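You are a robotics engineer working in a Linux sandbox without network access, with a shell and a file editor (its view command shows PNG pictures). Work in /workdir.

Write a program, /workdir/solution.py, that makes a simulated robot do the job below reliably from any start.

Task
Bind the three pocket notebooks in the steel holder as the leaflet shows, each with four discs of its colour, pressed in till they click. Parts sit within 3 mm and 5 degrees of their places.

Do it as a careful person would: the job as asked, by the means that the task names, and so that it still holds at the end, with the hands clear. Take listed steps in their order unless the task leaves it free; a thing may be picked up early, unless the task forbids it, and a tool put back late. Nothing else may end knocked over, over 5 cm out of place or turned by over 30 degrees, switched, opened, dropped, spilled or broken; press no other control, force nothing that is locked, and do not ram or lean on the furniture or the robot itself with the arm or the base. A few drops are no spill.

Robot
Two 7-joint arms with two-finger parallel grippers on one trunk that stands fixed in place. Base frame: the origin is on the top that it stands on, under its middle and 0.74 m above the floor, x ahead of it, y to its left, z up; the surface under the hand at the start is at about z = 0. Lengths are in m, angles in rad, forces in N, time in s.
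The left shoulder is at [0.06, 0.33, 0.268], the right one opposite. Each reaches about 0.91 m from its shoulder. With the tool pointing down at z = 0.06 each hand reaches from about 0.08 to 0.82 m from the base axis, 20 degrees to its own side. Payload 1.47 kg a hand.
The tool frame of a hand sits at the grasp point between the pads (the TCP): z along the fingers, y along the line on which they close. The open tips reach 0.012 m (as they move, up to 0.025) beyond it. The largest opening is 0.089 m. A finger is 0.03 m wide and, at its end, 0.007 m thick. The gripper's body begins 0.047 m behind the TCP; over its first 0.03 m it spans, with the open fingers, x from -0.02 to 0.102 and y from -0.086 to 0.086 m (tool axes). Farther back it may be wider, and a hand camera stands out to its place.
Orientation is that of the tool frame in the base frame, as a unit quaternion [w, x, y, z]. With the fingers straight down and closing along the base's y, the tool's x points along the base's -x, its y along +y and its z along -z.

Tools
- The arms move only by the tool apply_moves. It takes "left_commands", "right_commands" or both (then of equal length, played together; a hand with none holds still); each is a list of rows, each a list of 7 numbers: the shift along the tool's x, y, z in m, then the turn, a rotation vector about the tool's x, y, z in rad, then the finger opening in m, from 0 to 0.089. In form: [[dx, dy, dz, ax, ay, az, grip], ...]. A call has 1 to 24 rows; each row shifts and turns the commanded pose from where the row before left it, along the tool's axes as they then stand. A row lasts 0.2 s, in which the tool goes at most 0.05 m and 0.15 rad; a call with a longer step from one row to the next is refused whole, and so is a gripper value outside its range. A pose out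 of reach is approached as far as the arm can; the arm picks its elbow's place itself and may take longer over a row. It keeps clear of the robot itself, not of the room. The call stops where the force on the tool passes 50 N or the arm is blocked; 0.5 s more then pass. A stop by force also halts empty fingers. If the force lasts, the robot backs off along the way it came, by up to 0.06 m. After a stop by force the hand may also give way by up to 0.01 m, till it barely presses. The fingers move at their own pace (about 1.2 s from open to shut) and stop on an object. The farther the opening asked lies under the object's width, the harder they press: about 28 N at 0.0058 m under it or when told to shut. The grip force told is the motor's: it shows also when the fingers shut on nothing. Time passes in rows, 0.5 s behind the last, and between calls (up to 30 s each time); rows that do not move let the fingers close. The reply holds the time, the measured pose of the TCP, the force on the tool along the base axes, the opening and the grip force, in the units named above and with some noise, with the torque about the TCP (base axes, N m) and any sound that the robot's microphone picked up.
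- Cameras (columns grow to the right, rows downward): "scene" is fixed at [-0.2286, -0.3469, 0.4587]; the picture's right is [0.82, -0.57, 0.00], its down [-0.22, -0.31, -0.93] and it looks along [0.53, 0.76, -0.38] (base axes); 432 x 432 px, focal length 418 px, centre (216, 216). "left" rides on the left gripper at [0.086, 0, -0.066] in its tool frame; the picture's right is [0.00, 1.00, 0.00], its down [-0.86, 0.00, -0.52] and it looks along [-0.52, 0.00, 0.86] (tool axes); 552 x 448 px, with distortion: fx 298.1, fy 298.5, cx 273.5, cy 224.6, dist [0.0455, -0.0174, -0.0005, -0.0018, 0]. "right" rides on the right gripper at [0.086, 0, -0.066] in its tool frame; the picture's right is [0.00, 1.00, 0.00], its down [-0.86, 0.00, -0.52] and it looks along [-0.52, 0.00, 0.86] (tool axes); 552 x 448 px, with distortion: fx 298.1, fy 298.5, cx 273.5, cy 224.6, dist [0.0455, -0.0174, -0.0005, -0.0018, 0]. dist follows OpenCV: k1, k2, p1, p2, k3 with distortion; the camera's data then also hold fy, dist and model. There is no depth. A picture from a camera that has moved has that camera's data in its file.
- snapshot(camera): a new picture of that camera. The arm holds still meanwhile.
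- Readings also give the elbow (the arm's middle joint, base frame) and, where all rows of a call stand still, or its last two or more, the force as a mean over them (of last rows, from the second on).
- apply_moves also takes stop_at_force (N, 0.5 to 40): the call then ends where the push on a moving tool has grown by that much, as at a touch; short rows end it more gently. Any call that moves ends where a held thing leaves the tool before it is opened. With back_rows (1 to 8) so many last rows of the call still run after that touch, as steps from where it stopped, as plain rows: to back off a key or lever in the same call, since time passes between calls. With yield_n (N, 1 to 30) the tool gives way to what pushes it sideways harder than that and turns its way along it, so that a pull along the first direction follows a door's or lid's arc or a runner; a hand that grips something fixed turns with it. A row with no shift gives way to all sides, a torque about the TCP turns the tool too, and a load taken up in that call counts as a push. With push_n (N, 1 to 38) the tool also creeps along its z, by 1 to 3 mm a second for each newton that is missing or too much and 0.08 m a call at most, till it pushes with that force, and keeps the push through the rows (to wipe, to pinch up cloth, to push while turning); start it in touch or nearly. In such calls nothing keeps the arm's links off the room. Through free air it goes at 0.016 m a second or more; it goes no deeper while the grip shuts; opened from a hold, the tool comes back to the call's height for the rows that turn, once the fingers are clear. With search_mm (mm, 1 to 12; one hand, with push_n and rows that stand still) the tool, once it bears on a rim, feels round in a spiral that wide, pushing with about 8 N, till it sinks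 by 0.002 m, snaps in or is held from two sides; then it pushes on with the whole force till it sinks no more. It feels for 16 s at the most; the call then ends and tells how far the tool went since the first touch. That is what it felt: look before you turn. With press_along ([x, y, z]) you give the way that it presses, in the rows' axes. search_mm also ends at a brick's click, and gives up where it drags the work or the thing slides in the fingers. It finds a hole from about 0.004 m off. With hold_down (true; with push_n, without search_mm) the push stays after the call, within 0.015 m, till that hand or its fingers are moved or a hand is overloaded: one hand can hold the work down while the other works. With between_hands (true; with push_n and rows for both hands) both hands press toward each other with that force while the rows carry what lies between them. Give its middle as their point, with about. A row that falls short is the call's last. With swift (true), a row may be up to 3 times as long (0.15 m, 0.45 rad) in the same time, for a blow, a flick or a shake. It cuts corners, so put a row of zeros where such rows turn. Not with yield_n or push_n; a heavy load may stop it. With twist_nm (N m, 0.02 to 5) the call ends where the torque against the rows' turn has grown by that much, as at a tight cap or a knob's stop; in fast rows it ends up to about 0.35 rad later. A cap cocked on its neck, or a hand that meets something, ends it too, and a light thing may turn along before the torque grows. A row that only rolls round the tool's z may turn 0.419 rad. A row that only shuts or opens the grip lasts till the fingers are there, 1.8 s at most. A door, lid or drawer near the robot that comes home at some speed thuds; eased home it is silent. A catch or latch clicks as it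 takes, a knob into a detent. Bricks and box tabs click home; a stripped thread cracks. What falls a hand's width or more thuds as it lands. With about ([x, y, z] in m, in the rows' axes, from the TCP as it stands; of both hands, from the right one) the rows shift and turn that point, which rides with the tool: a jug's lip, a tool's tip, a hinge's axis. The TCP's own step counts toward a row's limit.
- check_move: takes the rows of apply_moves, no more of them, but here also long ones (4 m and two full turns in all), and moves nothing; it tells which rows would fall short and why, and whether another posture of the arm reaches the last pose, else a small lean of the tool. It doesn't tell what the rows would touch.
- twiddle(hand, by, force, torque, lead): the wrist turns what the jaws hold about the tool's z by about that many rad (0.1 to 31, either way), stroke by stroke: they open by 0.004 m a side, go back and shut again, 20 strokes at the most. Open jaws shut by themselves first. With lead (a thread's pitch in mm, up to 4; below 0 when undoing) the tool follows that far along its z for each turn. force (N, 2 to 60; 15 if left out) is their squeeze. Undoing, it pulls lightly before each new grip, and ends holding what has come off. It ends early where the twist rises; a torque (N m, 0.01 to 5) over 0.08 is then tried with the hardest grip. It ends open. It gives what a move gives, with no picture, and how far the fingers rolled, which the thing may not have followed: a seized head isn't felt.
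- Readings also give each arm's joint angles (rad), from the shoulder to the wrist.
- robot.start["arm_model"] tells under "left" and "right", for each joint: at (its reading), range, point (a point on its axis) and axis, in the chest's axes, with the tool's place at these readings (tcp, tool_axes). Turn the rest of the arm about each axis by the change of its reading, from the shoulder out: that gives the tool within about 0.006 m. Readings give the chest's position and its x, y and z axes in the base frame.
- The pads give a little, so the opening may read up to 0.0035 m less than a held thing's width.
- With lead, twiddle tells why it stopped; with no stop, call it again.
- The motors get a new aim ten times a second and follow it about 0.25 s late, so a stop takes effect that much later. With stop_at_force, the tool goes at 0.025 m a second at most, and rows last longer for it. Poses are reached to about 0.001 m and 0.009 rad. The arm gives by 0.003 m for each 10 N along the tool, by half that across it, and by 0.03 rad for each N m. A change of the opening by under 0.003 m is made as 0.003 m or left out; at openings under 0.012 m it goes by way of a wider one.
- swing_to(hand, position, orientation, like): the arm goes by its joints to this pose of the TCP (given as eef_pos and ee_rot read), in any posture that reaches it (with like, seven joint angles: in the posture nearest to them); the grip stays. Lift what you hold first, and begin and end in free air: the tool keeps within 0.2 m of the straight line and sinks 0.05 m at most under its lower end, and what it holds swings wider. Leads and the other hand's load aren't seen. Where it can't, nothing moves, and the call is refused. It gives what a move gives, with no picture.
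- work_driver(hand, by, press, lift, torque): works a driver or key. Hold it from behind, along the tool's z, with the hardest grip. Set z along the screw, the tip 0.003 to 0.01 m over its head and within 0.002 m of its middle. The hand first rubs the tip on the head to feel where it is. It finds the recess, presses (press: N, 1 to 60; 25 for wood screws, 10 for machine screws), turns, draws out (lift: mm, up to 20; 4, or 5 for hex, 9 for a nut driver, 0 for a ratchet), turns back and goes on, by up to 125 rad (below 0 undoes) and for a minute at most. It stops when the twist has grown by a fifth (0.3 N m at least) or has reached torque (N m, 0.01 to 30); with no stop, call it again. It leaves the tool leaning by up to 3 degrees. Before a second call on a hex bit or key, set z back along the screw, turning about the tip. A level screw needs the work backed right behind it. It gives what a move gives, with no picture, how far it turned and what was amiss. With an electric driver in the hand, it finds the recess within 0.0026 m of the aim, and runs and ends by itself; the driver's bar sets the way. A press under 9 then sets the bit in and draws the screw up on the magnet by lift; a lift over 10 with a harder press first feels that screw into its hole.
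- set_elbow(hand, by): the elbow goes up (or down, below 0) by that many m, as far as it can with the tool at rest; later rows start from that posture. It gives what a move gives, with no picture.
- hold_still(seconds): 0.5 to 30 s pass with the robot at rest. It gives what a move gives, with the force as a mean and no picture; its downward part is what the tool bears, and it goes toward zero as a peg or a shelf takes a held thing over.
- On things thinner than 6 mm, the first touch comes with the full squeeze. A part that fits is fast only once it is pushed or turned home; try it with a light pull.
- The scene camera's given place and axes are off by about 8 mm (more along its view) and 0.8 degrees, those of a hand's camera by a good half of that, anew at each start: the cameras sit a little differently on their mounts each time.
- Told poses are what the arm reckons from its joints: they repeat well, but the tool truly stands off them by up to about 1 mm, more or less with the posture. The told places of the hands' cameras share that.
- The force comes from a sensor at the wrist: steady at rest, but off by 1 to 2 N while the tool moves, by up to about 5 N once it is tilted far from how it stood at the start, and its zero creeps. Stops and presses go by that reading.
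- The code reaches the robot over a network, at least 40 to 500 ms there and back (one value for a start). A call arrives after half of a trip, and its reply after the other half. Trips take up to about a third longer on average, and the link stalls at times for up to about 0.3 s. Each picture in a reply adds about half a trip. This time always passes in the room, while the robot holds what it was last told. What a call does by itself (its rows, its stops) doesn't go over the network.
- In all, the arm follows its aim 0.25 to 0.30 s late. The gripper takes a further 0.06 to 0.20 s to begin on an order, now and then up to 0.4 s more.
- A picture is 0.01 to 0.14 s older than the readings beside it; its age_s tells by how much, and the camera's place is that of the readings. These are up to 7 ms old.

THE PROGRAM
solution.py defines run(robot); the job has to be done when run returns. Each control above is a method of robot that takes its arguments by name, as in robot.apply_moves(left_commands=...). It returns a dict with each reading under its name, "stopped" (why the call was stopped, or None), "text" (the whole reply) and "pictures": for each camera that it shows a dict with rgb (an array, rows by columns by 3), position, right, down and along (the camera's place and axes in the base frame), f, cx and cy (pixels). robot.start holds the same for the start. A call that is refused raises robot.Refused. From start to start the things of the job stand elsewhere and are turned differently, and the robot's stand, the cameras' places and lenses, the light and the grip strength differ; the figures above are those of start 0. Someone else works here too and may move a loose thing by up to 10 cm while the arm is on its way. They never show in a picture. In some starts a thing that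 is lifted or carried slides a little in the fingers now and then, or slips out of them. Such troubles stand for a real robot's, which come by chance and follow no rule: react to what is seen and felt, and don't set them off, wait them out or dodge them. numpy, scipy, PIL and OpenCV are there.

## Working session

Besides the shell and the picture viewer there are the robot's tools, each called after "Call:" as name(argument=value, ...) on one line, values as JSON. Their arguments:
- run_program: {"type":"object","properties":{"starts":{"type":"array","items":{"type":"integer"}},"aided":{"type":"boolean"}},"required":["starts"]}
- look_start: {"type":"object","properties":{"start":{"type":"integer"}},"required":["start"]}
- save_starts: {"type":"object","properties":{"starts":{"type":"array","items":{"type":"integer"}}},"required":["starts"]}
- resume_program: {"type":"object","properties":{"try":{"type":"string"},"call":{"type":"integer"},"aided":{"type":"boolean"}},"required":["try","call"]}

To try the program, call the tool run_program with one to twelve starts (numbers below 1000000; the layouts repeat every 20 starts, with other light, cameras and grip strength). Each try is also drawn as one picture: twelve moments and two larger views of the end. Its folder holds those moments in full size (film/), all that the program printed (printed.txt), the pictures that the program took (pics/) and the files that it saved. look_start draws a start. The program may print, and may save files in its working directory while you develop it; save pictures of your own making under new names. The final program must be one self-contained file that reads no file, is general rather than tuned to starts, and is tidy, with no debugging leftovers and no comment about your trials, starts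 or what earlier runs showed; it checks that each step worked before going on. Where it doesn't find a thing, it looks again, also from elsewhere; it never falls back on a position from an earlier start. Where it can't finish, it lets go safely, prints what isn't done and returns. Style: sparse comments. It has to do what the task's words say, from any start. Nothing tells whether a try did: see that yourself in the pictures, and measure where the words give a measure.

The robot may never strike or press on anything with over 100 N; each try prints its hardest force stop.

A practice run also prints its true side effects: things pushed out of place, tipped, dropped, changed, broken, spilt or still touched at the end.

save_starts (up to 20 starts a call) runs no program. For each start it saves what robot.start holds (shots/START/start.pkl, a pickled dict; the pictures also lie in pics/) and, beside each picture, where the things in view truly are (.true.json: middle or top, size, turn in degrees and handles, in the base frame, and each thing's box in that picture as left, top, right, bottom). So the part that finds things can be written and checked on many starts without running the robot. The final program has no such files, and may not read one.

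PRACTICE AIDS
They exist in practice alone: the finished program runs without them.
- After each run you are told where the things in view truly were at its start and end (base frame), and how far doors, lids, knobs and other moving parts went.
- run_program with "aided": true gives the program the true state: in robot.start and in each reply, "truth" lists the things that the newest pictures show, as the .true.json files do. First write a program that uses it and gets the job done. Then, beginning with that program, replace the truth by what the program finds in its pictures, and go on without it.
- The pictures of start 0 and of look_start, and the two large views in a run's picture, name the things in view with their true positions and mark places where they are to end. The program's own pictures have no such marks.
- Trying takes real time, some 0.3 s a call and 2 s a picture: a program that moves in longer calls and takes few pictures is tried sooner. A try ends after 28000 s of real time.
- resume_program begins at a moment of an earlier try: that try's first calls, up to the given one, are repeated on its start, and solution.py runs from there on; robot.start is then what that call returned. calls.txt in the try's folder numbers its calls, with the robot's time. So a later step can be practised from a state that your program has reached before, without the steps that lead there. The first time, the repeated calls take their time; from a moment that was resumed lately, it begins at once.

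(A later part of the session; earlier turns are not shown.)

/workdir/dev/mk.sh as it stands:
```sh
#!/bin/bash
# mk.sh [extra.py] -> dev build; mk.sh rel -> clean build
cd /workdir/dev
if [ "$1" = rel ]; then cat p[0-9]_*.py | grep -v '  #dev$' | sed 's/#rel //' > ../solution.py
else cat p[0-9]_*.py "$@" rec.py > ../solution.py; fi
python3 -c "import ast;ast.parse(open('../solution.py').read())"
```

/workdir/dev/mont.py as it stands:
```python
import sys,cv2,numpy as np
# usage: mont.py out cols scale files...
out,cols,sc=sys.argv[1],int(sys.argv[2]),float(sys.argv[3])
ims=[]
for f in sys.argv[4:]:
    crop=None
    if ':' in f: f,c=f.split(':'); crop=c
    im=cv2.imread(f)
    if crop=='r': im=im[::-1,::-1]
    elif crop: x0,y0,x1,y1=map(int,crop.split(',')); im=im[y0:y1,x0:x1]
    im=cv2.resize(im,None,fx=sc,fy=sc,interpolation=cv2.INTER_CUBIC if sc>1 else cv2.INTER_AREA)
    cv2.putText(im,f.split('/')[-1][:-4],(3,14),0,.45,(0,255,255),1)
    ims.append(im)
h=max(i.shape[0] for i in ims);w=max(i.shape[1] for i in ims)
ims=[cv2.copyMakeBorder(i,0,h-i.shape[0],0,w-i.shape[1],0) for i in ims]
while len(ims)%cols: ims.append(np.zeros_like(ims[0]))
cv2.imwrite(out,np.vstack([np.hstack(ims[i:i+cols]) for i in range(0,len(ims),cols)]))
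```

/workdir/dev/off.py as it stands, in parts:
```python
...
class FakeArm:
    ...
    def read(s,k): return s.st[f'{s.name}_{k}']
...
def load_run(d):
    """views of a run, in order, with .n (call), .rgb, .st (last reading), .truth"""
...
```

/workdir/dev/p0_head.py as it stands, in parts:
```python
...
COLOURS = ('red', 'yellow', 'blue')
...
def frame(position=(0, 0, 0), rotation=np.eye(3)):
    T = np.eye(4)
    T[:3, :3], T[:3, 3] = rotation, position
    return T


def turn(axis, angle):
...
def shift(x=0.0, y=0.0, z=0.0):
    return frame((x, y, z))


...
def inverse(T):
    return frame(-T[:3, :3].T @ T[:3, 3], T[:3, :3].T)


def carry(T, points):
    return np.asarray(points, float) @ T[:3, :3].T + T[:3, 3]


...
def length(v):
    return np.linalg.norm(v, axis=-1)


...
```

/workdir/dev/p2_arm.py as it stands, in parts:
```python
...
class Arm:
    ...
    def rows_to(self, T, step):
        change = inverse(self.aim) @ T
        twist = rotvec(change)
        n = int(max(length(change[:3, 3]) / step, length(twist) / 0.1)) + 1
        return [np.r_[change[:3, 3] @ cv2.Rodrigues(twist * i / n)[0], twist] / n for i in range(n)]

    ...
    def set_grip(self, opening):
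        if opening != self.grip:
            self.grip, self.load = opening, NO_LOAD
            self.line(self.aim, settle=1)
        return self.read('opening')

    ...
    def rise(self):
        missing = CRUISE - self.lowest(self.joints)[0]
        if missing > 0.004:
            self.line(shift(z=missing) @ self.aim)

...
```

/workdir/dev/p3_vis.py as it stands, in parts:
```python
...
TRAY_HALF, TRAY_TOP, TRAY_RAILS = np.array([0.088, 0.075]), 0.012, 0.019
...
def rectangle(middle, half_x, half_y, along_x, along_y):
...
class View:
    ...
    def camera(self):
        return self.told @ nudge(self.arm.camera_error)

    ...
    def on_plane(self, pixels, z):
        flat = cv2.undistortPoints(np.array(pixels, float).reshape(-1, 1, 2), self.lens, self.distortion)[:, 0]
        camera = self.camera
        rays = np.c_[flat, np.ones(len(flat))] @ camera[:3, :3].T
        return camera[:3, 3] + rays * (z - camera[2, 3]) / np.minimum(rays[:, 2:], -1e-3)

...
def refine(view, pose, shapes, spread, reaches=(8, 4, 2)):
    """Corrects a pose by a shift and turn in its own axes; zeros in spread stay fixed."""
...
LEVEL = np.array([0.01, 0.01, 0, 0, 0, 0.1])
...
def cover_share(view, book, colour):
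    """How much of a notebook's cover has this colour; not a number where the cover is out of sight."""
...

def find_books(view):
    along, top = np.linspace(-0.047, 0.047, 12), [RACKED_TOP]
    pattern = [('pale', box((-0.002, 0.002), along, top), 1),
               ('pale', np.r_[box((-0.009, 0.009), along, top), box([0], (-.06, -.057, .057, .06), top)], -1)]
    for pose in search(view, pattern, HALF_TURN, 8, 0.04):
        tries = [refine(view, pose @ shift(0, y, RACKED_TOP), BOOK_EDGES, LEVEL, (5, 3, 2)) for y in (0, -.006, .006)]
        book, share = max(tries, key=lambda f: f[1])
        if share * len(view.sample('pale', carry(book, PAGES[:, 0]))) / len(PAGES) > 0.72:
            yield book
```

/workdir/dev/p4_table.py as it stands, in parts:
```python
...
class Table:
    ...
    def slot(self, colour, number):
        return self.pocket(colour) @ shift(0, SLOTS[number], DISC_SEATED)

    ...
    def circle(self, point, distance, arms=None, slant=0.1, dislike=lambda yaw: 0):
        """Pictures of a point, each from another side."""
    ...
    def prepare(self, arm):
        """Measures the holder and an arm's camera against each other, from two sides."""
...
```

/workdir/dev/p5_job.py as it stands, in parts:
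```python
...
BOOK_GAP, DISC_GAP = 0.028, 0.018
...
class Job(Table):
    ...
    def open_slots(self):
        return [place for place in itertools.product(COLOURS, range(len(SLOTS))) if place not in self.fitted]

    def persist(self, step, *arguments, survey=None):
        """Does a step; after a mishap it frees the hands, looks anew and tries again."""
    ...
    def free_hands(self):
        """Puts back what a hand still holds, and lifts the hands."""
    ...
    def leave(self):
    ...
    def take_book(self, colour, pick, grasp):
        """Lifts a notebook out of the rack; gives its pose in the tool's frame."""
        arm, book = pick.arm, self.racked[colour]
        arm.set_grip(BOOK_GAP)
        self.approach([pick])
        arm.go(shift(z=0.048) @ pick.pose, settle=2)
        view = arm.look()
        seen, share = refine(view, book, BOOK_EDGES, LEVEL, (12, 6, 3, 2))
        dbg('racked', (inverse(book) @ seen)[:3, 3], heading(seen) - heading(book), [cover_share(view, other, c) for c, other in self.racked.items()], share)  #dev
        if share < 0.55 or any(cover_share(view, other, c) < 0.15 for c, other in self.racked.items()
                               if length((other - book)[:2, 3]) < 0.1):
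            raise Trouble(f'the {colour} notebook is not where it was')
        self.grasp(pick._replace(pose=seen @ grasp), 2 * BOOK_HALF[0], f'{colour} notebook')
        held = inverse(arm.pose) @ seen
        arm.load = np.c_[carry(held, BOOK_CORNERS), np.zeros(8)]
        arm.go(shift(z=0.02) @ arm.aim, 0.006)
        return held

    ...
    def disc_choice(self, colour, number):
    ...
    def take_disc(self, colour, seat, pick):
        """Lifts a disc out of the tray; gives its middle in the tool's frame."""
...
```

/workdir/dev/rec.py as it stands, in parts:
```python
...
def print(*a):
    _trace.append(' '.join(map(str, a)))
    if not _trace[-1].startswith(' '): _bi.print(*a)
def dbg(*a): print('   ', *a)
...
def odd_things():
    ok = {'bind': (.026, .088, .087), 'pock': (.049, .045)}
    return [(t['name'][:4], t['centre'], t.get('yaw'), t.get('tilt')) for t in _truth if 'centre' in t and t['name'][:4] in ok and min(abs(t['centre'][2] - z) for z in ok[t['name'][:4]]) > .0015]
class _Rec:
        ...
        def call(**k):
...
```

Call:
run_program(starts=[4,19,3,5,7,8], aided=true)

```text
start 4: the program ran to its end; ended at 193 s after 110 calls; force stops 0; side effects: none; picture: runs/014_start4/film.png
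truly, at the start (base frame, m): pocket notebook middle [0.306, 0.195, 0.049], turned -83.0 degrees; pocket notebook middle [0.371, 0.203, 0.049], turned -83.0 degrees; pocket notebook middle [0.242, 0.188, 0.049], turned -83.0 degrees; binding disc middle [0.151, -0.181, 0.026], turned -74.0 degrees; binding disc middle [0.182, -0.291, 0.026], turned -74.0 degrees; binding disc middle [0.231, -0.237, 0.026], turned -74.0 degrees; binding disc middle [0.28, -0.184, 0.026], turned -74.0 degrees; binding disc middle [0.171, -0.254, 0.026], turned -74.0 degrees; binding disc middle [0.21, -0.164, 0.026], turned -74.0 degrees; binding disc middle [0.241, -0.274, 0.026], turned -74.0 degrees; binding disc middle [0.27, -0.147, 0.026], turned -74.0 degrees; binding disc middle [0.161, -0.218, 0.026], turned -74.0 degrees; binding disc middle [0.221, -0.201, 0.026], turned -74.0 degrees; binding disc middle [0.291, -0.221, 0.026], turned -74.0 degrees; binding disc middle [0.301, -0.257, 0.026], turned -74.0 degrees; leaflet middle [0.543, -0.15, 0.133], turned -79.0 degrees
truly, at the end (base frame, m): pocket notebook middle [0.306, 0.195, 0.049], turned -83.0 degrees; pocket notebook middle [0.371, 0.203, 0.049], turned -83.0 degrees; pocket notebook middle [0.242, 0.188, 0.049], turned -83.0 degrees; binding disc middle [0.151, -0.181, 0.026], turned -74.0 degrees; binding disc middle [0.182, -0.291, 0.026], turned -74.0 degrees; binding disc middle [0.231, -0.237, 0.026], turned -74.0 degrees; binding disc middle [0.28, -0.184, 0.026], turned -74.0 degrees; binding disc middle [0.171, -0.254, 0.026], turned -74.0 degrees; binding disc middle [0.21, -0.164, 0.026], turned -74.0 degrees; binding disc middle [0.241, -0.274, 0.026], turned -74.0 degrees; binding disc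 middle [0.27, -0.147, 0.026], turned -74.0 degrees; binding disc middle [0.161, -0.218, 0.026], turned -74.0 degrees; binding disc middle [0.221, -0.201, 0.026], turned -74.0 degrees; binding disc middle [0.291, -0.221, 0.026], turned -74.0 degrees; binding disc middle [0.301, -0.257, 0.026], turned -74.0 degrees; short punch pin middle [0.352, -0.549, 0.03], turned -90.0 degrees
setback: the red notebook is not where it was
setback: the red notebook is not where it was
setback: the red notebook is not where it was
setback: the red notebook is not where it was
setback: the red notebook is not where it was
setback: the red notebook is not where it was
stopped: the red notebook is not where it was
not done: red notebook, yellow notebook, blue notebook, red disc 1, red disc 2, red disc 3, red disc 4, yellow disc 1, yellow disc 2, yellow disc 3, yellow disc 4, blue disc 1, blue disc 2, blue disc 3, blue disc 4

start 19: the program ran to its end; ended at 146 s after 80 calls; force stops 0; side effects: none; picture: runs/014_start19/film.png
truly, at the start (base frame, m): pocket notebook middle [0.19, 0.482, 0.049], turned -64.0 degrees; pocket notebook middle [0.248, 0.511, 0.049], turned -64.0 degrees; pocket notebook middle [0.131, 0.453, 0.049], turned -64.0 degrees; binding disc middle [0.19, 0.178, 0.026], turned -104.0 degrees; binding disc middle [0.162, 0.068, 0.026], turned -104.0 degrees; binding disc middle [0.232, 0.089, 0.026], turned -104.0 degrees; binding disc middle [0.301, 0.111, 0.026], turned -104.0 degrees; binding disc middle [0.172, 0.105, 0.026], turned -104.0 degrees; binding disc middle [0.251, 0.163, 0.026], turned -104.0 degrees; binding disc middle [0.222, 0.053, 0.026], turned -104.0 degrees; binding disc middle [0.311, 0.148, 0.026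], turned -104.0 degrees; binding disc middle [0.181, 0.142, 0.026], turned -104.0 degrees; binding disc middle [0.241, 0.126, 0.026], turned -104.0 degrees; binding disc middle [0.292, 0.074, 0.026], turned -104.0 degrees; binding disc middle [0.282, 0.037, 0.026], turned -104.0 degrees; thumb nut middle [0.357, -0.06, 0.017], turned 90.0 degrees
truly, at the end (base frame, m): pocket notebook middle [0.19, 0.482, 0.049], turned -64.0 degrees; pocket notebook middle [0.248, 0.511, 0.049], turned -64.0 degrees; pocket notebook middle [0.131, 0.453, 0.049], turned -64.0 degrees; binding disc middle [0.19, 0.178, 0.026], turned -104.0 degrees; binding disc middle [0.162, 0.068, 0.026], turned -104.0 degrees; binding disc middle [0.232, 0.089, 0.026], turned -104.0 degrees; binding disc middle [0.301, 0.111, 0.026], turned -104.0 degrees; binding disc middle [0.172, 0.105, 0.026], turned -104.0 degrees; binding disc middle [0.251, 0.163, 0.026], turned -104.0 degrees; binding disc middle [0.222, 0.053, 0.026], turned -104.0 degrees; binding disc middle [0.311, 0.148, 0.026], turned -104.0 degrees; binding disc middle [0.181, 0.142, 0.026], turned -104.0 degrees; binding disc middle [0.241, 0.126, 0.026], turned -104.0 degrees; binding disc middle [0.292, 0.074, 0.026], turned -104.0 degrees; binding disc middle [0.282, 0.037, 0.026], turned -104.0 degrees; short punch pin middle [0.352, -0.307, 0.03], turned -90.0 degrees
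setback: the red notebook is not where it was
setback: the red notebook is not where it was
setback: the red notebook is not where it was
setback: the red notebook is not where it was
setback: the red notebook is not where it was
setback: the red notebook is not where it was
stopped: the red notebook is not where it was
not done: red notebook, yellow notebook, blue notebook, red disc 1, red disc 2, red disc 3, red disc 4, yellow disc 1, yellow disc 2, yellow disc 3, yellow disc 4, blue disc 1, blue disc 2, blue disc 3, blue disc 4

start 3: the program ran to its end; ended at 348 s after 238 calls; force stops 0; side effects: none; picture: runs/014_start3/film.png
truly, at the start (base frame, m): pocket notebook middle [0.333, 0.293, 0.049], turned -81.0 degrees; pocket notebook middle [0.397, 0.303, 0.049], turned -81.0 degrees; pocket notebook middle [0.269, 0.282, 0.049], turned -81.0 degrees; binding disc middle [0.189, -0.045, 0.026], turned -128.0 degrees; binding disc middle [0.119, -0.136, 0.026], turned -128.0 degrees; binding disc middle [0.191, -0.143, 0.026], turned -128.0 degrees; binding disc middle [0.264, -0.151, 0.026], turned -128.0 degrees; binding disc middle [0.142, -0.105, 0.026], turned -128.0 degrees; binding disc middle [0.238, -0.083, 0.026], turned -128.0 degrees; binding disc middle [0.168, -0.173, 0.026], turned -128.0 degrees; binding disc middle [0.287, -0.121, 0.026], turned -128.0 degrees; binding disc middle [0.165, -0.075, 0.026], turned -128.0 degrees; binding disc middle [0.215, -0.113, 0.026], turned -128.0 degrees; binding disc middle [0.241, -0.181, 0.026], turned -128.0 degrees; binding disc middle [0.217, -0.211, 0.026], turned -128.0 degrees; leaflet middle [0.577, 0.016, 0.133], turned -94.0 degrees
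truly, at the end (base frame, m): pocket notebook middle [0.222, 0.074, 0.045], turned -90.0 degrees; pocket notebook middle [0.287, 0.075, 0.045], turned -90.0 degrees; pocket notebook middle [0.352, 0.076, 0.045], turned -90.0 degrees; binding disc middle [0.222, 0.036, 0.088], turned -90.0 degrees; binding disc middle [0.222, 0.087, 0.088], turned -90.0 degrees; binding disc middle [0.222, 0.062, 0.088], turned -89.0 degrees; binding disc middle [0.289, -0.08, 0.003], turned 73.0 degrees; binding disc middle [0.142, -0.106, 0.026], turned -127.0 degrees; binding disc middle [0.237, -0.083, 0.026], turned -127.0 degrees; binding disc middle [0.168, -0.174, 0.026], turned -127.0 degrees; binding disc middle [0.287, -0.121, 0.026], turned -127.0 degrees; binding disc middle [0.165, -0.076, 0.026], turned -127.0 degrees; binding disc middle [0.214, -0.113, 0.026], turned -127.0 degrees; binding disc middle [0.241, -0.181, 0.026], turned -127.0 degrees; binding disc middle [0.218, -0.211, 0.026], turned -127.0 degrees; short punch pin middle [0.352, -0.449, 0.03], turned -90.0 degrees
setback: the left hand lost its part
setback: no arm reaches both a red disc and its slot
setback: no arm reaches both a red disc and its slot
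setback: no arm reaches both a red disc and its slot
setback: no arm reaches both a red disc and its slot
setback: no arm reaches both a red disc and its slot
setback: no arm reaches both a red disc and its slot
stopped: no arm reaches both a red disc and its slot
not done: red disc 4, yellow disc 1, yellow disc 2, yellow disc 3, yellow disc 4, blue disc 1, blue disc 2, blue disc 3, blue disc 4

start 5: the program ran to its end; ended at 527 s after 354 calls; force stops 0; side effects: none; picture: runs/014_start5/film.png
truly, at the start (base frame, m): pocket notebook middle [0.295, 0.265, 0.049], turned -74.0 degrees; pocket notebook middle [0.357, 0.283, 0.049], turned -74.0 degrees; pocket notebook middle [0.232, 0.247, 0.049], turned -74.0 degrees; binding disc middle [0.128, -0.041, 0.026], turned -92.0 degrees; binding disc middle [0.123, -0.155, 0.026], turned -92.0 degrees; binding disc middle [0.187, -0.12, 0.026], turned -92.0 degrees; binding disc middle [0.25, -0.084, 0.026], turned -92.0 degrees; binding disc middle [0.125, -0.117, 0.026], turned -92.0 degrees; binding disc middle [0.19, -0.044, 0.026], turned -92.0 degrees; binding disc middle [0.185, -0.158, 0.026], turned -92.0 degrees; binding disc middle [0.252, -0.046, 0.026], turned -92.0 degrees; binding disc middle [0.126, -0.079, 0.026], turned -92.0 degrees; binding disc middle [0.188, -0.082, 0.026], turned -92.0 degrees; binding disc middle [0.249, -0.122, 0.026], turned -92.0 degrees; binding disc middle [0.247, -0.16, 0.026], turned -92.0 degrees; thumb nut middle [0.357, -0.31, 0.017], turned 90.0 degrees
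truly, at the end (base frame, m): pocket notebook middle [0.222, 0.074, 0.045], turned -90.0 degrees; pocket notebook middle [0.287, 0.074, 0.045], turned -90.0 degrees; pocket notebook middle [0.352, 0.075, 0.045], turned -90.0 degrees; binding disc middle [0.222, 0.087, 0.088], turned -90.0 degrees; binding disc middle [0.222, 0.112, 0.088], turned -90.0 degrees; binding disc middle [0.222, 0.036, 0.088], turned -90.0 degrees; binding disc middle [0.222, 0.062, 0.088], turned -90.0 degrees; binding disc middle [0.287, 0.087, 0.088], turned -90.0 degrees; binding disc middle [0.287, 0.062, 0.088], turned -90.0 degrees; binding disc middle [0.287, 0.113, 0.088], turned -90.0 degrees; binding disc middle [0.287, 0.036, 0.088], turned -90.0 degrees; binding disc middle [0.352, 0.113, 0.088], turned -90.0 degrees; binding disc middle [0.352, 0.062, 0.088], turned -90.0 degrees; binding disc middle [0.352, 0.036, 0.088], turned 90.0 degrees; binding disc middle [0.352, 0.087, 0.088], turned -90.0 degrees; short punch pin middle [0.352, -0.449, 0.03], turned -90.0 degrees
all three notebooks are bound

start 7: the program ran to its end; ended at 517 s after 378 calls; force stops 0; side effects: none; picture: runs/014_start7/film.png
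truly, at the start (base frame, m): pocket notebook middle [0.368, 0.549, 0.049], turned -83.0 degrees; pocket notebook middle [0.432, 0.557, 0.049], turned -83.0 degrees; pocket notebook middle [0.303, 0.541, 0.049], turned -83.0 degrees; binding disc middle [0.197, 0.188, 0.026], turned -106.0 degrees; binding disc middle [0.166, 0.078, 0.026], turned -106.0 degrees; binding disc middle [0.236, 0.098, 0.026], turned -106.0 degrees; binding disc middle [0.306, 0.118, 0.026], turned -106.0 degrees; binding disc middle [0.176, 0.115, 0.026], turned -106.0 degrees; binding disc middle [0.256, 0.171, 0.026], turned -106.0 degrees; binding disc middle [0.226, 0.061, 0.026], turned -106.0 degrees; binding disc middle [0.316, 0.154, 0.026], turned -106.0 degrees; binding disc middle [0.187, 0.151, 0.026], turned -106.0 degrees; binding disc middle [0.246, 0.135, 0.026], turned -106.0 degrees; binding disc middle [0.296, 0.081, 0.026], turned -106.0 degrees; binding disc middle [0.285, 0.045, 0.026], turned -106.0 degrees; leaflet middle [0.577, 0.213, 0.133], turned -84.0 degrees
truly, at the end (base frame, m): pocket notebook middle [0.272, 0.324, 0.045], turned -90.0 degrees; pocket notebook middle [0.337, 0.324, 0.045], turned -90.0 degrees; pocket notebook middle [0.402, 0.325, 0.045], turned -90.0 degrees; binding disc middle [0.272, 0.363, 0.088], turned -90.0 degrees; binding disc middle [0.272, 0.337, 0.088], turned -90.0 degrees; binding disc middle [0.272, 0.312, 0.088], turned 90.0 degrees; binding disc middle [0.272, 0.286, 0.088], turned -90.0 degrees; binding disc middle [0.337, 0.362, 0.088], turned -90.0 degrees; binding disc middle [0.337, 0.337, 0.088], turned -90.0 degrees; binding disc middle [0.337, 0.312, 0.088], turned -90.0 degrees; binding disc middle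 [0.337, 0.286, 0.088], turned -90.0 degrees; binding disc middle [0.402, 0.363, 0.088], turned -90.0 degrees; binding disc middle [0.402, 0.337, 0.088], turned -90.0 degrees; binding disc middle [0.402, 0.287, 0.088], turned -90.0 degrees; binding disc middle [0.402, 0.312, 0.088], turned -90.0 degrees; short punch pin middle [0.402, -0.307, 0.03], turned -90.0 degrees
setback: the left hand lost its part
all three notebooks are bound

start 8: the program ran to its end; ended at 626 s after 352 calls; force stops 0; side effects: none; picture: runs/014_start8/film.png
truly, at the start (base frame, m): pocket notebook middle [0.333, 0.469, 0.049], turned -103.0 degrees; pocket notebook middle [0.396, 0.455, 0.049], turned -103.0 degrees; pocket notebook middle [0.269, 0.484, 0.049], turned -103.0 degrees; binding disc middle [0.22, 0.103, 0.026], turned -83.0 degrees; binding disc middle [0.233, -0.01, 0.026], turned -83.0 degrees; binding disc middle [0.29, 0.035, 0.026], turned -83.0 degrees; binding disc middle [0.347, 0.08, 0.026], turned -83.0 degrees; binding disc middle [0.229, 0.028, 0.026], turned -83.0 degrees; binding disc middle [0.281, 0.11, 0.026], turned -83.0 degrees; binding disc middle [0.295, -0.003, 0.026], turned -83.0 degrees; binding disc middle [0.343, 0.117, 0.026], turned -83.0 degrees; binding disc middle [0.224, 0.065, 0.026], turned -83.0 degrees; binding disc middle [0.286, 0.073, 0.026], turned -83.0 degrees; binding disc middle [0.352, 0.042, 0.026], turned -83.0 degrees; binding disc middle [0.356, 0.004, 0.026], turned -83.0 degrees; disc rack middle [0.287, 0.053, 0.01], turned -83.0 degrees
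truly, at the end (base frame, m): pocket notebook middle [0.272, 0.274, 0.045], turned -90.0 degrees; pocket notebook middle [0.337, 0.275, 0.045], turned -90.0 degrees; pocket notebook middle [0.402, 0.274, 0.045], turned -90.0 degrees; binding disc middle [0.272, 0.313, 0.088], turned -90.0 degrees; binding disc middle [0.272, 0.287, 0.088], turned 90.0 degrees; binding disc middle [0.272, 0.262, 0.088], turned -90.0 degrees; binding disc middle [0.272, 0.236, 0.088], turned -90.0 degrees; binding disc middle [0.337, 0.313, 0.088], turned -90.0 degrees; binding disc middle [0.337, 0.287, 0.088], turned -90.0 degrees; binding disc middle [0.337, 0.262, 0.088], turned -90.0 degrees; binding disc middle [0.337, 0.236, 0.088], turned -90.0 degrees; binding disc middle [0.402, 0.313, 0.088], turned -90.0 degrees; binding disc middle [0.402, 0.287, 0.088], turned -90.0 degrees; binding disc middle [0.402, 0.236, 0.088], turned -90.0 degrees; binding disc middle [0.402, 0.262, 0.088], turned -90.0 degrees; short punch pin middle [0.402, -0.357, 0.03], turned -90.0 degrees
all three notebooks are bound
```

```bash
cd /workdir; grep -h "racked" runs/014_start*/trace.txt | cut -c1-200 | awk 'NR%2'; for s in 3 7; do echo == $s; grep -B9 -A3 "lost its part" runs/014_start$s/trace.txt | cut -c1-230; done; ls runs/014_start4/pics | head -30 | tr '\n' ' '
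```

```text
    racked [-0.0001 -0.0005  0.    ] -0.0010566996826043007 [nan, np.float32(0.0), np.float32(0.7625765)] 0.9571428571428572
    racked [-0.0002  0.0003  0.    ] -0.0005775536256324987 [nan, np.float32(0.0), np.float32(0.7726739)] 0.9142857142857143
    racked [-0.0001  0.      0.    ] -0.0008314805293702099 [nan, np.float32(0.0), np.float32(0.77347636)] 0.9142857142857143
    racked [0.0015 0.0017 0.    ] -0.0024425582645806465 [nan, np.float32(1.0), np.float32(0.90425754)] 0.9714285714285714
    racked [0.0004 0.0012 0.    ] -0.002647592243742697 [nan] 1.0
    racked [ 0.0005 -0.      0.    ] -0.0003498250437478645 [nan, np.float32(0.0), np.float32(0.9966231)] 1.0
    racked [0.0007 0.0003 0.    ] 0.0002415355490643506 [nan, np.float32(0.0), np.float32(0.9985731)] 1.0
    racked [0.0003 0.0003 0.    ] -0.0004768137457439453 [nan, np.float32(0.0), np.float32(0.99834204)] 1.0
    racked [-0.0003  0.0002  0.    ] -0.0015851510659390944 [nan, np.float32(0.7419888)] 1.0
    racked [-0.0004  0.      0.    ] -0.0014626757218101222 [nan, np.float32(0.91845393), np.float32(1.0)] 0.9
    racked [-0.0002  0.0001  0.    ] -0.0015741687890862416 [nan] 0.8142857142857143
    racked [ 0.0011 -0.      0.    ] -0.0029779159979721193 [nan, np.float32(1.0)] 0.9285714285714286
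== 3
  #135 apply l t186 5  [0.2634, -0.1512, 0.0936] F [0.7, 0.3, 0.2] op 0.0179 0.1  
  #136 snapshot left
    seat [ 0.0007 -0.0006  0.    ] 0.93730676 [ 0.2635 -0.1517  0.026 ] [('bind', [0.264, -0.151, 0.026], -127.0, 6)]
  #137 apply l t187 1  [0.2639, -0.1519, 0.0718] F [0.5, 0.0, 0.6] op 0.0179 0.0  
  #138 apply l t189 6 {'stop_at_force': 6} [0.264, -0.1516, 0.052] F [0.4, 0.3, 0.6] op 0.0179 0.0  
  #139 apply l t190 2  [0.264, -0.1516, 0.0519] F [0.6, 0.3, 0.5] op 0.0047 26.1  
  #140 apply l t192 4  [0.2636, -0.1518, 0.0638] F [0.7, 0.0, 0.1] op 0.0047 26.6  
  #141 apply l t193 4  [0.2635, -0.1508, 0.1574] F [0.6, 0.1, -0.4] op 0.0047 26.0  
  #142 swing l t195 0  [0.2414, 0.0334, 0.174] F [0.7, 0.0, 0.0] op 0.0 22.3 q [1.01, -0.35, 0.02, 2.56, -0.01, 0.93, 0.87] dq 0.19 {'stopped': 'stopped (left hand): the held thing left the tool', 'heard': 'thud', 'stopped (left h
setback: the left hand lost its part
   at fit_disc ('red', 2) #142 [('bind', [0.289, -0.08, 0.003], -75.0, 90)]
  #143 apply l t196 2  [0.2424, 0.031, 0.1758] F [0.5, 0.2, 0.5] op 0.0179 0.0  
  #144 swing l t198 0  [0.2249, -0.1229, 0.3158] F [0.8, -0.1, 0.3] op 0.0179 0.1 q [1.12, -0.14, 0.13, 1.99, -0.08, 1.11, 0.49] dq 0.08 
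== 7
  #177 check_move every row is in reach
  #178 apply l t254 5  [0.3152, 0.1557, 0.0938] F [0.0, -0.2, -0.1] op 0.0181 0.0  
  #179 snapshot left
    seat [0.0028 0.0001 0.    ] 0.973348 [0.318  0.1549 0.026 ] [('bind', [0.316, 0.154, 0.026], -106.0, 6)]
  #180 apply l t255 1  [0.3181, 0.1551, 0.0713] F [-0.3, 0.0, 0.4] op 0.0181 0.1  
  #181 apply l t256 5 {'stop_at_force': 6} [0.3179, 0.1552, 0.0513] F [-0.2, -0.4, 0.3] op 0.0181 0.0  
  #182 apply l t258 2  [0.3181, 0.155, 0.0513] F [-0.3, -0.4, 0.6] op 0.0053 19.8  
  #183 apply l t259 3  [0.318, 0.155, 0.0637] F [0.0, 0.0, 0.0] op 0.0048 1.0  
  #184 apply l t261 4  [0.3181, 0.1549, 0.1122] F [-0.2, -0.2, 0.3] op 0.0 16.9  {'stopped': 'stopped in row 3 (left hand): the held thing left the tool'}
setback: the left hand lost its part
   at fit_disc ('yellow', 0) #184 []
  #185 apply l t262 2  [0.318, 0.155, 0.1118] F [-0.3, -0.2, 0.1] op 0.0181 0.0  
  #186 apply l t263 2  [0.3181, 0.1547, 0.1429] F [-0.2, -0.4, 0.3] op 0.0181 0.1  
000_left.json 000_left.png 000_right.json 000_right.png 000_scene.json 000_scene.png 001_left.json 001_left.png 002_right.json 002_right.png 005_left.json 005_left.png 009_left.json 009_left.png 017_right.json 017_right.png 022_left.json 022_left.png 026_right.json 026_right.png 029_right.json 029_right.png 035_right.json 035_right.png 040_right.json 040_right.png 044_left.json 044_left.png 054_right.json 054_right.png 
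```

```bash
cd /workdir; for d in runs/013_start4 runs/013_start19 runs/014_start3 runs/014_start7 runs/014_start5; do echo == $d; grep "in hand" $d/trace.txt | python3 -c "
import sys,re
out=[]
for l in sys.stdin:
    v=re.findall(r'\[([^\[\]()]*)\]',l)
    try:
        t=[float(x) for x in v[-1].split(',')]; e=[float(x) for x in v[-2].split()]
        out.append('%s(%d,%d,%d)t%s'%('B' if 'pock' in l else 'd',*[round((a-b)*1e3) for a,b in zip(t,e)], l.strip().split(',')[-1].strip(' )]')))
    except Exception as x: out.append('?')
print(' '.join(out))"; done; grep "held thing" runs/014_start3/trace.txt | cut -c150-600; cat runs/014_start3/calls.txt | sed -n '138,143p' | cut -c1-200
```

```text
== runs/013_start4
B(0,2,-1)t0 B(1,1,0)t0 B(0,0,0)t0 d(0,0,0)t6
== runs/013_start19
B(0,0,0)t0 B(0,-1,-4)t0 B(0,0,0)t0
== runs/014_start3
B(-1,0,0)t0 B(1,0,0)t0 B(0,-1,0)t0 d(0,0,0)t6 d(0,0,0)t6 d(0,1,0)t6
== runs/014_start7
B(0,-1,0)t0 B(1,0,0)t0 B(0,-1,0)t0 d(0,0,0)t6 d(-1,0,0)t6 d(-1,-1,1)t6 d(-1,0,-1)t2 d(-2,-1,0)t11 d(-1,-1,0)t6 d(-1,-1,0)t6 d(-1,-1,0)t6 d(0,0,0)t3 d(-2,0,0)t2 d(-1,-1,-1)t3 d(-1,-1,0)t11
== runs/014_start5
B(-1,1,0)t0 B(-1,0,0)t0 B(0,0,0)t0 d(1,1,0)t6 d(0,0,-1)t6 d(-1,0,1)t7 d(0,0,-1)t11 d(-1,0,0)t6 d(0,1,-1)t6 d(0,1,0)t6 d(0,1,0)t6 d(-1,1,1)t6 d(-1,1,0)t6 d(-1,1,1)t6 d(0,0,0)t3
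ped (left hand): the held thing left the tool', 'heard': 'thud', 'stopped (left hand)': 'the held thing left the tool; the commanded pose is now the measured one'}
138 188.7 s apply_moves
139 190.3 s apply_moves
140 191.7 s apply_moves
141 193.2 s apply_moves
142 194.7 s swing_to
143 196.1 s apply_moves
```

```bash
cd /workdir; ls runs/014_start3/pics/*.png | awk -F/ '{print $4}' | sed -n '28,40p' | tr '\n' ' '; f=$(ls runs/014_start3/pics/*.png | awk -F'[/_]' '$5>178' | head -4); python3 dev/mont.py tmp/m.png 2 1.2 $f
```

```text
158_left.png 162_left.png 174_left.png 176_left.png 178_left.png 183_right.png 191_left.png 200_left.png 210_left.png 213_left.png 216_left.png 218_left.png 221_right.png 
```

View /workdir/tmp/m.png

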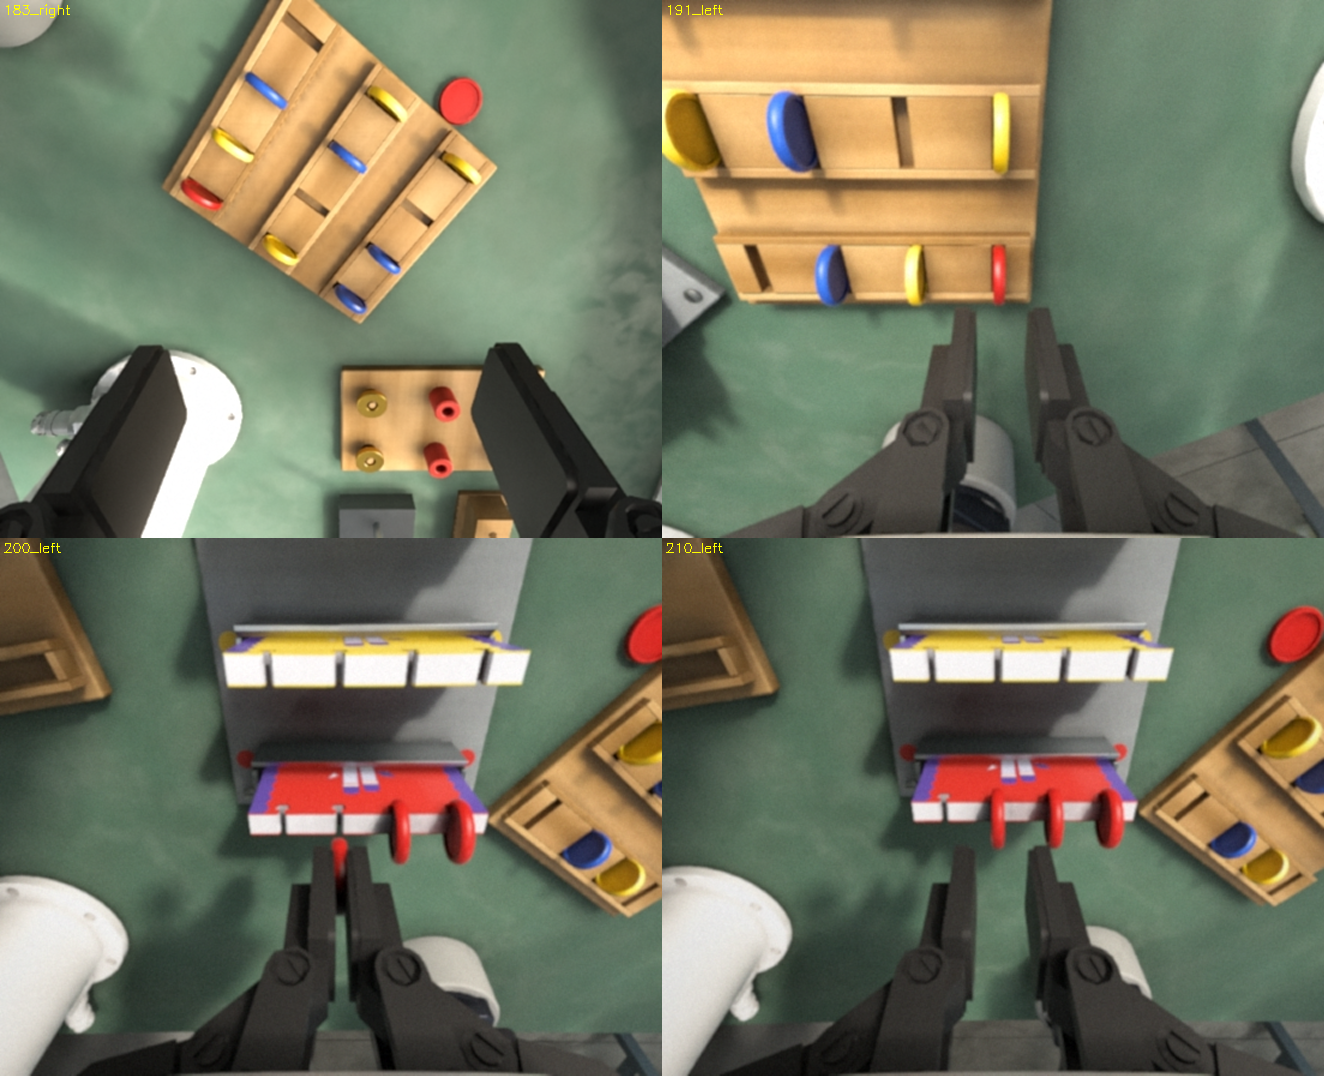

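```bash
cd /workdir/dev; python3 - <<'EOF'
def sub(f, a, b):
    s=open(f).read(); assert s.count(a)==1,(f,a,s.count(a)); open(f,'w').write(s.replace(a,b))
sub('p5_job.py','''        if share < 0.55 or any(cover_share(view, other, c) < 0.15 for c, other in self.racked.items()
                               if length((other - book)[:2, 3]) < 0.1):
''','''        if share < 0.55 or any(wrong_cover(view, other, its_colour) for its_colour, other in self.racked.items()
                               if length((other - book)[:2, 3]) < 0.1):
''')
sub('p3_vis.py','''def find_books(view):''','''def wrong_cover(view, book, colour):
    """Yellow fades in the shade, so it is told by being neither red nor blue."""
    return any(cover_share(view, book, c) < 0.1 if c == colour else cover_share(view, book, c) > 0.6
               for c in ('red', 'blue'))


def find_books(view):''')
EOF
grep calibrated ../runs/014_start3/trace.txt
cat > t6.py <<'EOF'
exec(open('/workdir/dev/off.py').read())
vs,arms,log=load_run('/workdir/runs/014_start3')
import re
for l in open('/workdir/runs/014_start3/trace.txt'):
    if 'calibrated' in l: arms[l.split()[1]].camera_error=np.array(re.findall(r'\[(.*?)\]',l)[0].split(),float)
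v=[v for v in vs if '191_left' in v.file][0]
tray=frame((0.203,-0.128,0),turn(2,np.radians(-37)))
tray,sh=refine(v,tray,[(rectangle(Z*TRAY_TOP,*TRAY_HALF,14,14),'wood')],LEVEL,(8,4)); print(tray[:3,3],sh)
print('eye in tray', carry(inverse(tray),v.camera[:3,3]))
im=cv2.resize(v.rgb[20:270,0:350,::-1],None,fx=4,fy=4,interpolation=cv2.INTER_CUBIC); cv2.imwrite('/workdir/tmp/m.png',im)
col=v.rgb[:,235:255].mean((1,2)); g=np.gradient(ndimage.gaussian_filter1d(col,.6))
for r in range(2,270):
    if abs(g[r])>2.2 and abs(g[r])>=abs(g[r-1]) and abs(g[r])>abs(g[r+1]):
        print(r,round(g[r],1),[ (carry(inverse(tray),v.on_plane([(245,r)],z))[0,0]*1e3).round(1) for z in (.012,.016,.019)])
EOF
python3 t6.py | sed 's/np.float64//g'
```

```text
    calibrated right 0.8859060402684564 [-0.001   0.0007  0.004  -0.0024  0.0062  0.0045] [0.2877 0.0753 0.    ] 0.0028282872350518045
    calibrated left 0.8333333333333334 [-0.0039  0.0022 -0.008   0.0026  0.0006  0.0027] [0.2868 0.0748 0.    ] -0.001317260627010699
[ 0.2041 -0.1296  0.    ] 0.5806451612903226
eye in tray [ 0.0248 -0.0535  0.1684]
4 4.3 [(37.8), (37.5), (37.2)]
15 3.1 [(34.2), (33.9), (33.7)]
19 2.7 [(32.8), (32.6), (32.4)]
70 21.5 [(13.8), (14.0), (14.2)]
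79 -18.2 [(10.1), (10.4), (10.7)]
82 2.6 [(8.8), (9.2), (9.5)]
139 -2.9 [(-17.7), (-16.6), (-15.8)]
141 9.8 [(-18.7), (-17.6), (-16.8)]
149 -33.3 [(-22.9), (-21.7), (-20.8)]
159 9.2 [(-28.4), (-27.0), (-26.0)]
193 -11.9 [(-48.4), (-46.6), (-45.2)]
196 11.5 [(-50.3), (-48.4), (-47.0)]
200 -4.3 [(-52.9), (-50.9), (-49.4)]
203 -8.2 [(-54.9), (-52.8), (-51.3)]
205 10.1 [(-56.2), (-54.1), (-52.5)]
226 -2.3 [(-70.6), (-68.2), (-66.4)]
244 15.9 [(-84.0), (-81.3), (-79.2)]
249 -30.3 [(-87.9), (-85.1), (-82.9)]
```

View /workdir/tmp/m.png

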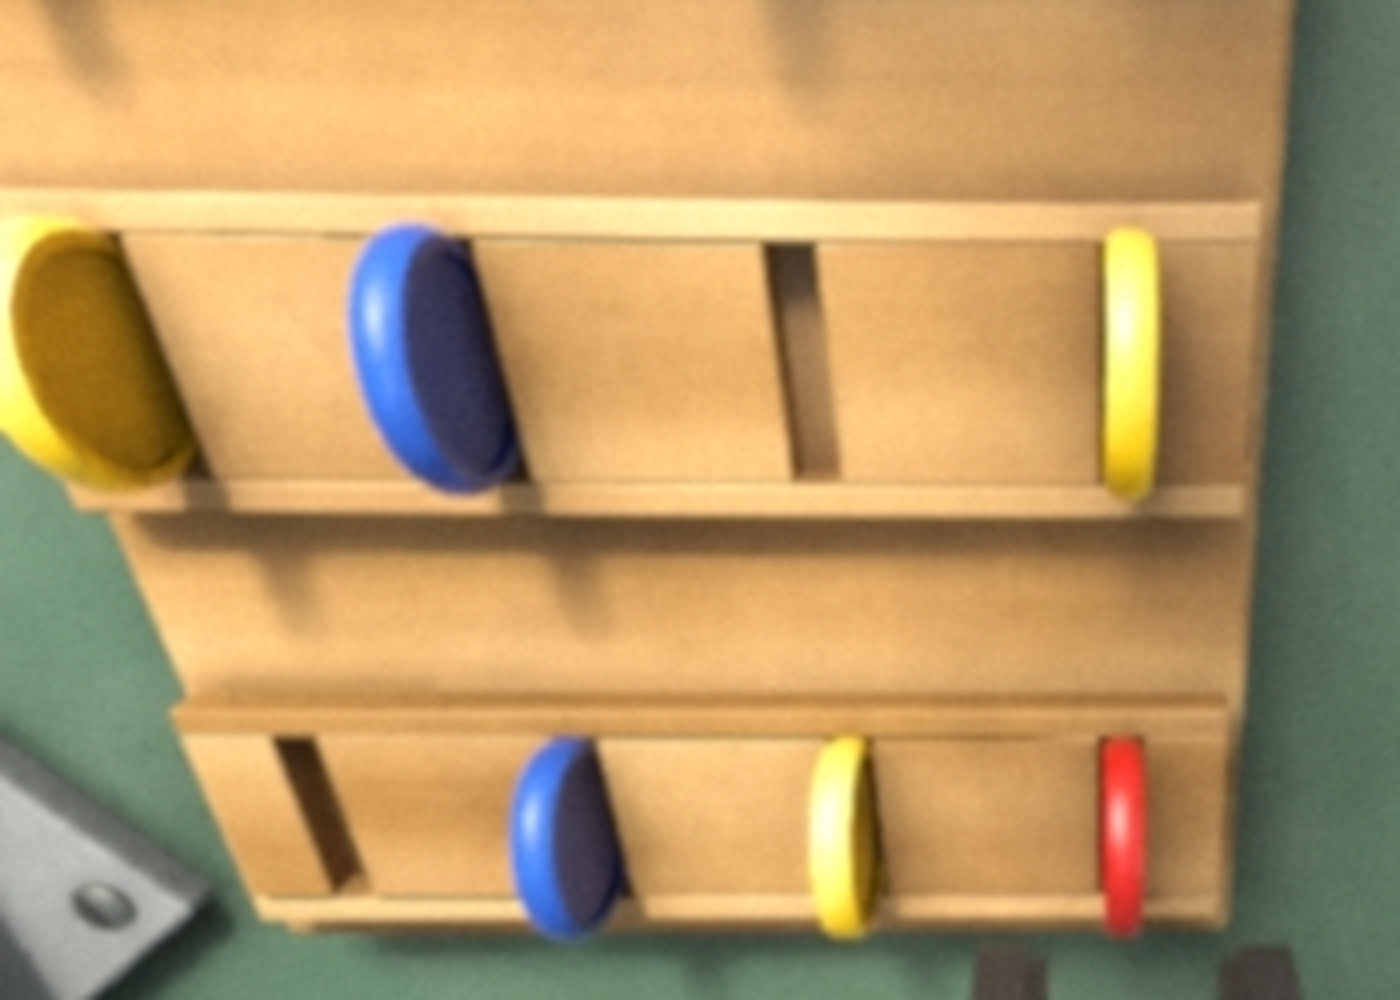

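```bash
cd /workdir/dev; cat > x_drop.py <<'EOF'


def run(robot):
    job = Job(robot)
    for s in (job.survey_holder, job.survey_discs, job.survey_books): job.persist(s)
    for colour in COLOURS: job.persist(job.stand_book, colour, survey=job.survey_books)
    rnd = np.random.default_rng(int(job.holder[1, 3] * 1e5) % 1000)
    for colour, number in job.open_slots():
        try:
            seat, pick = job.disc_choice(colour, number)
            arm = pick.arm; job.prepare(arm)
            held = job.take_disc(colour, seat, pick)
            f = rnd.uniform(0.1, 1.9)
            if f < 1:
                rows = arm.rows_to(shift(z=0.094) @ arm.aim, 0.012)
            else:
                arm.rise()
                d = (job.slot(colour, number) - arm.aim)[:2, 3]
                rows = arm.rows_to(shift(*d) @ arm.aim, 0.025)
            k = int((f % 1) * len(rows))
            cmd = [[*map(float, r), 0.0 if i < k else 0.016] for i, r in enumerate(rows[:k + 3])]
            job.call('apply_moves', **{arm.name + '_commands': cmd})
            arm.aim = arm.pose; arm.set_grip(DISC_GAP)
            dbg('DROP', f)
        except Trouble as t:
            print('trouble', t); job.free_hands()
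    job.call('hold_still', seconds=3)
    seen = {}
    for y in (-0.2, 0):
        for v in itertools.islice(job.circle(job.holder[:3, 3] + [0, y, 0], 0.36), 2):
            seen.update({str(t[1]): t for t in odd_things()})
    for t in seen.values(): print((carry(inverse(job.tray), t[1]) * 1e3).round(), 'tilt', t[3])
    job.leave()
EOF
./mk.sh x_drop.py
```

```text
(no output)
```

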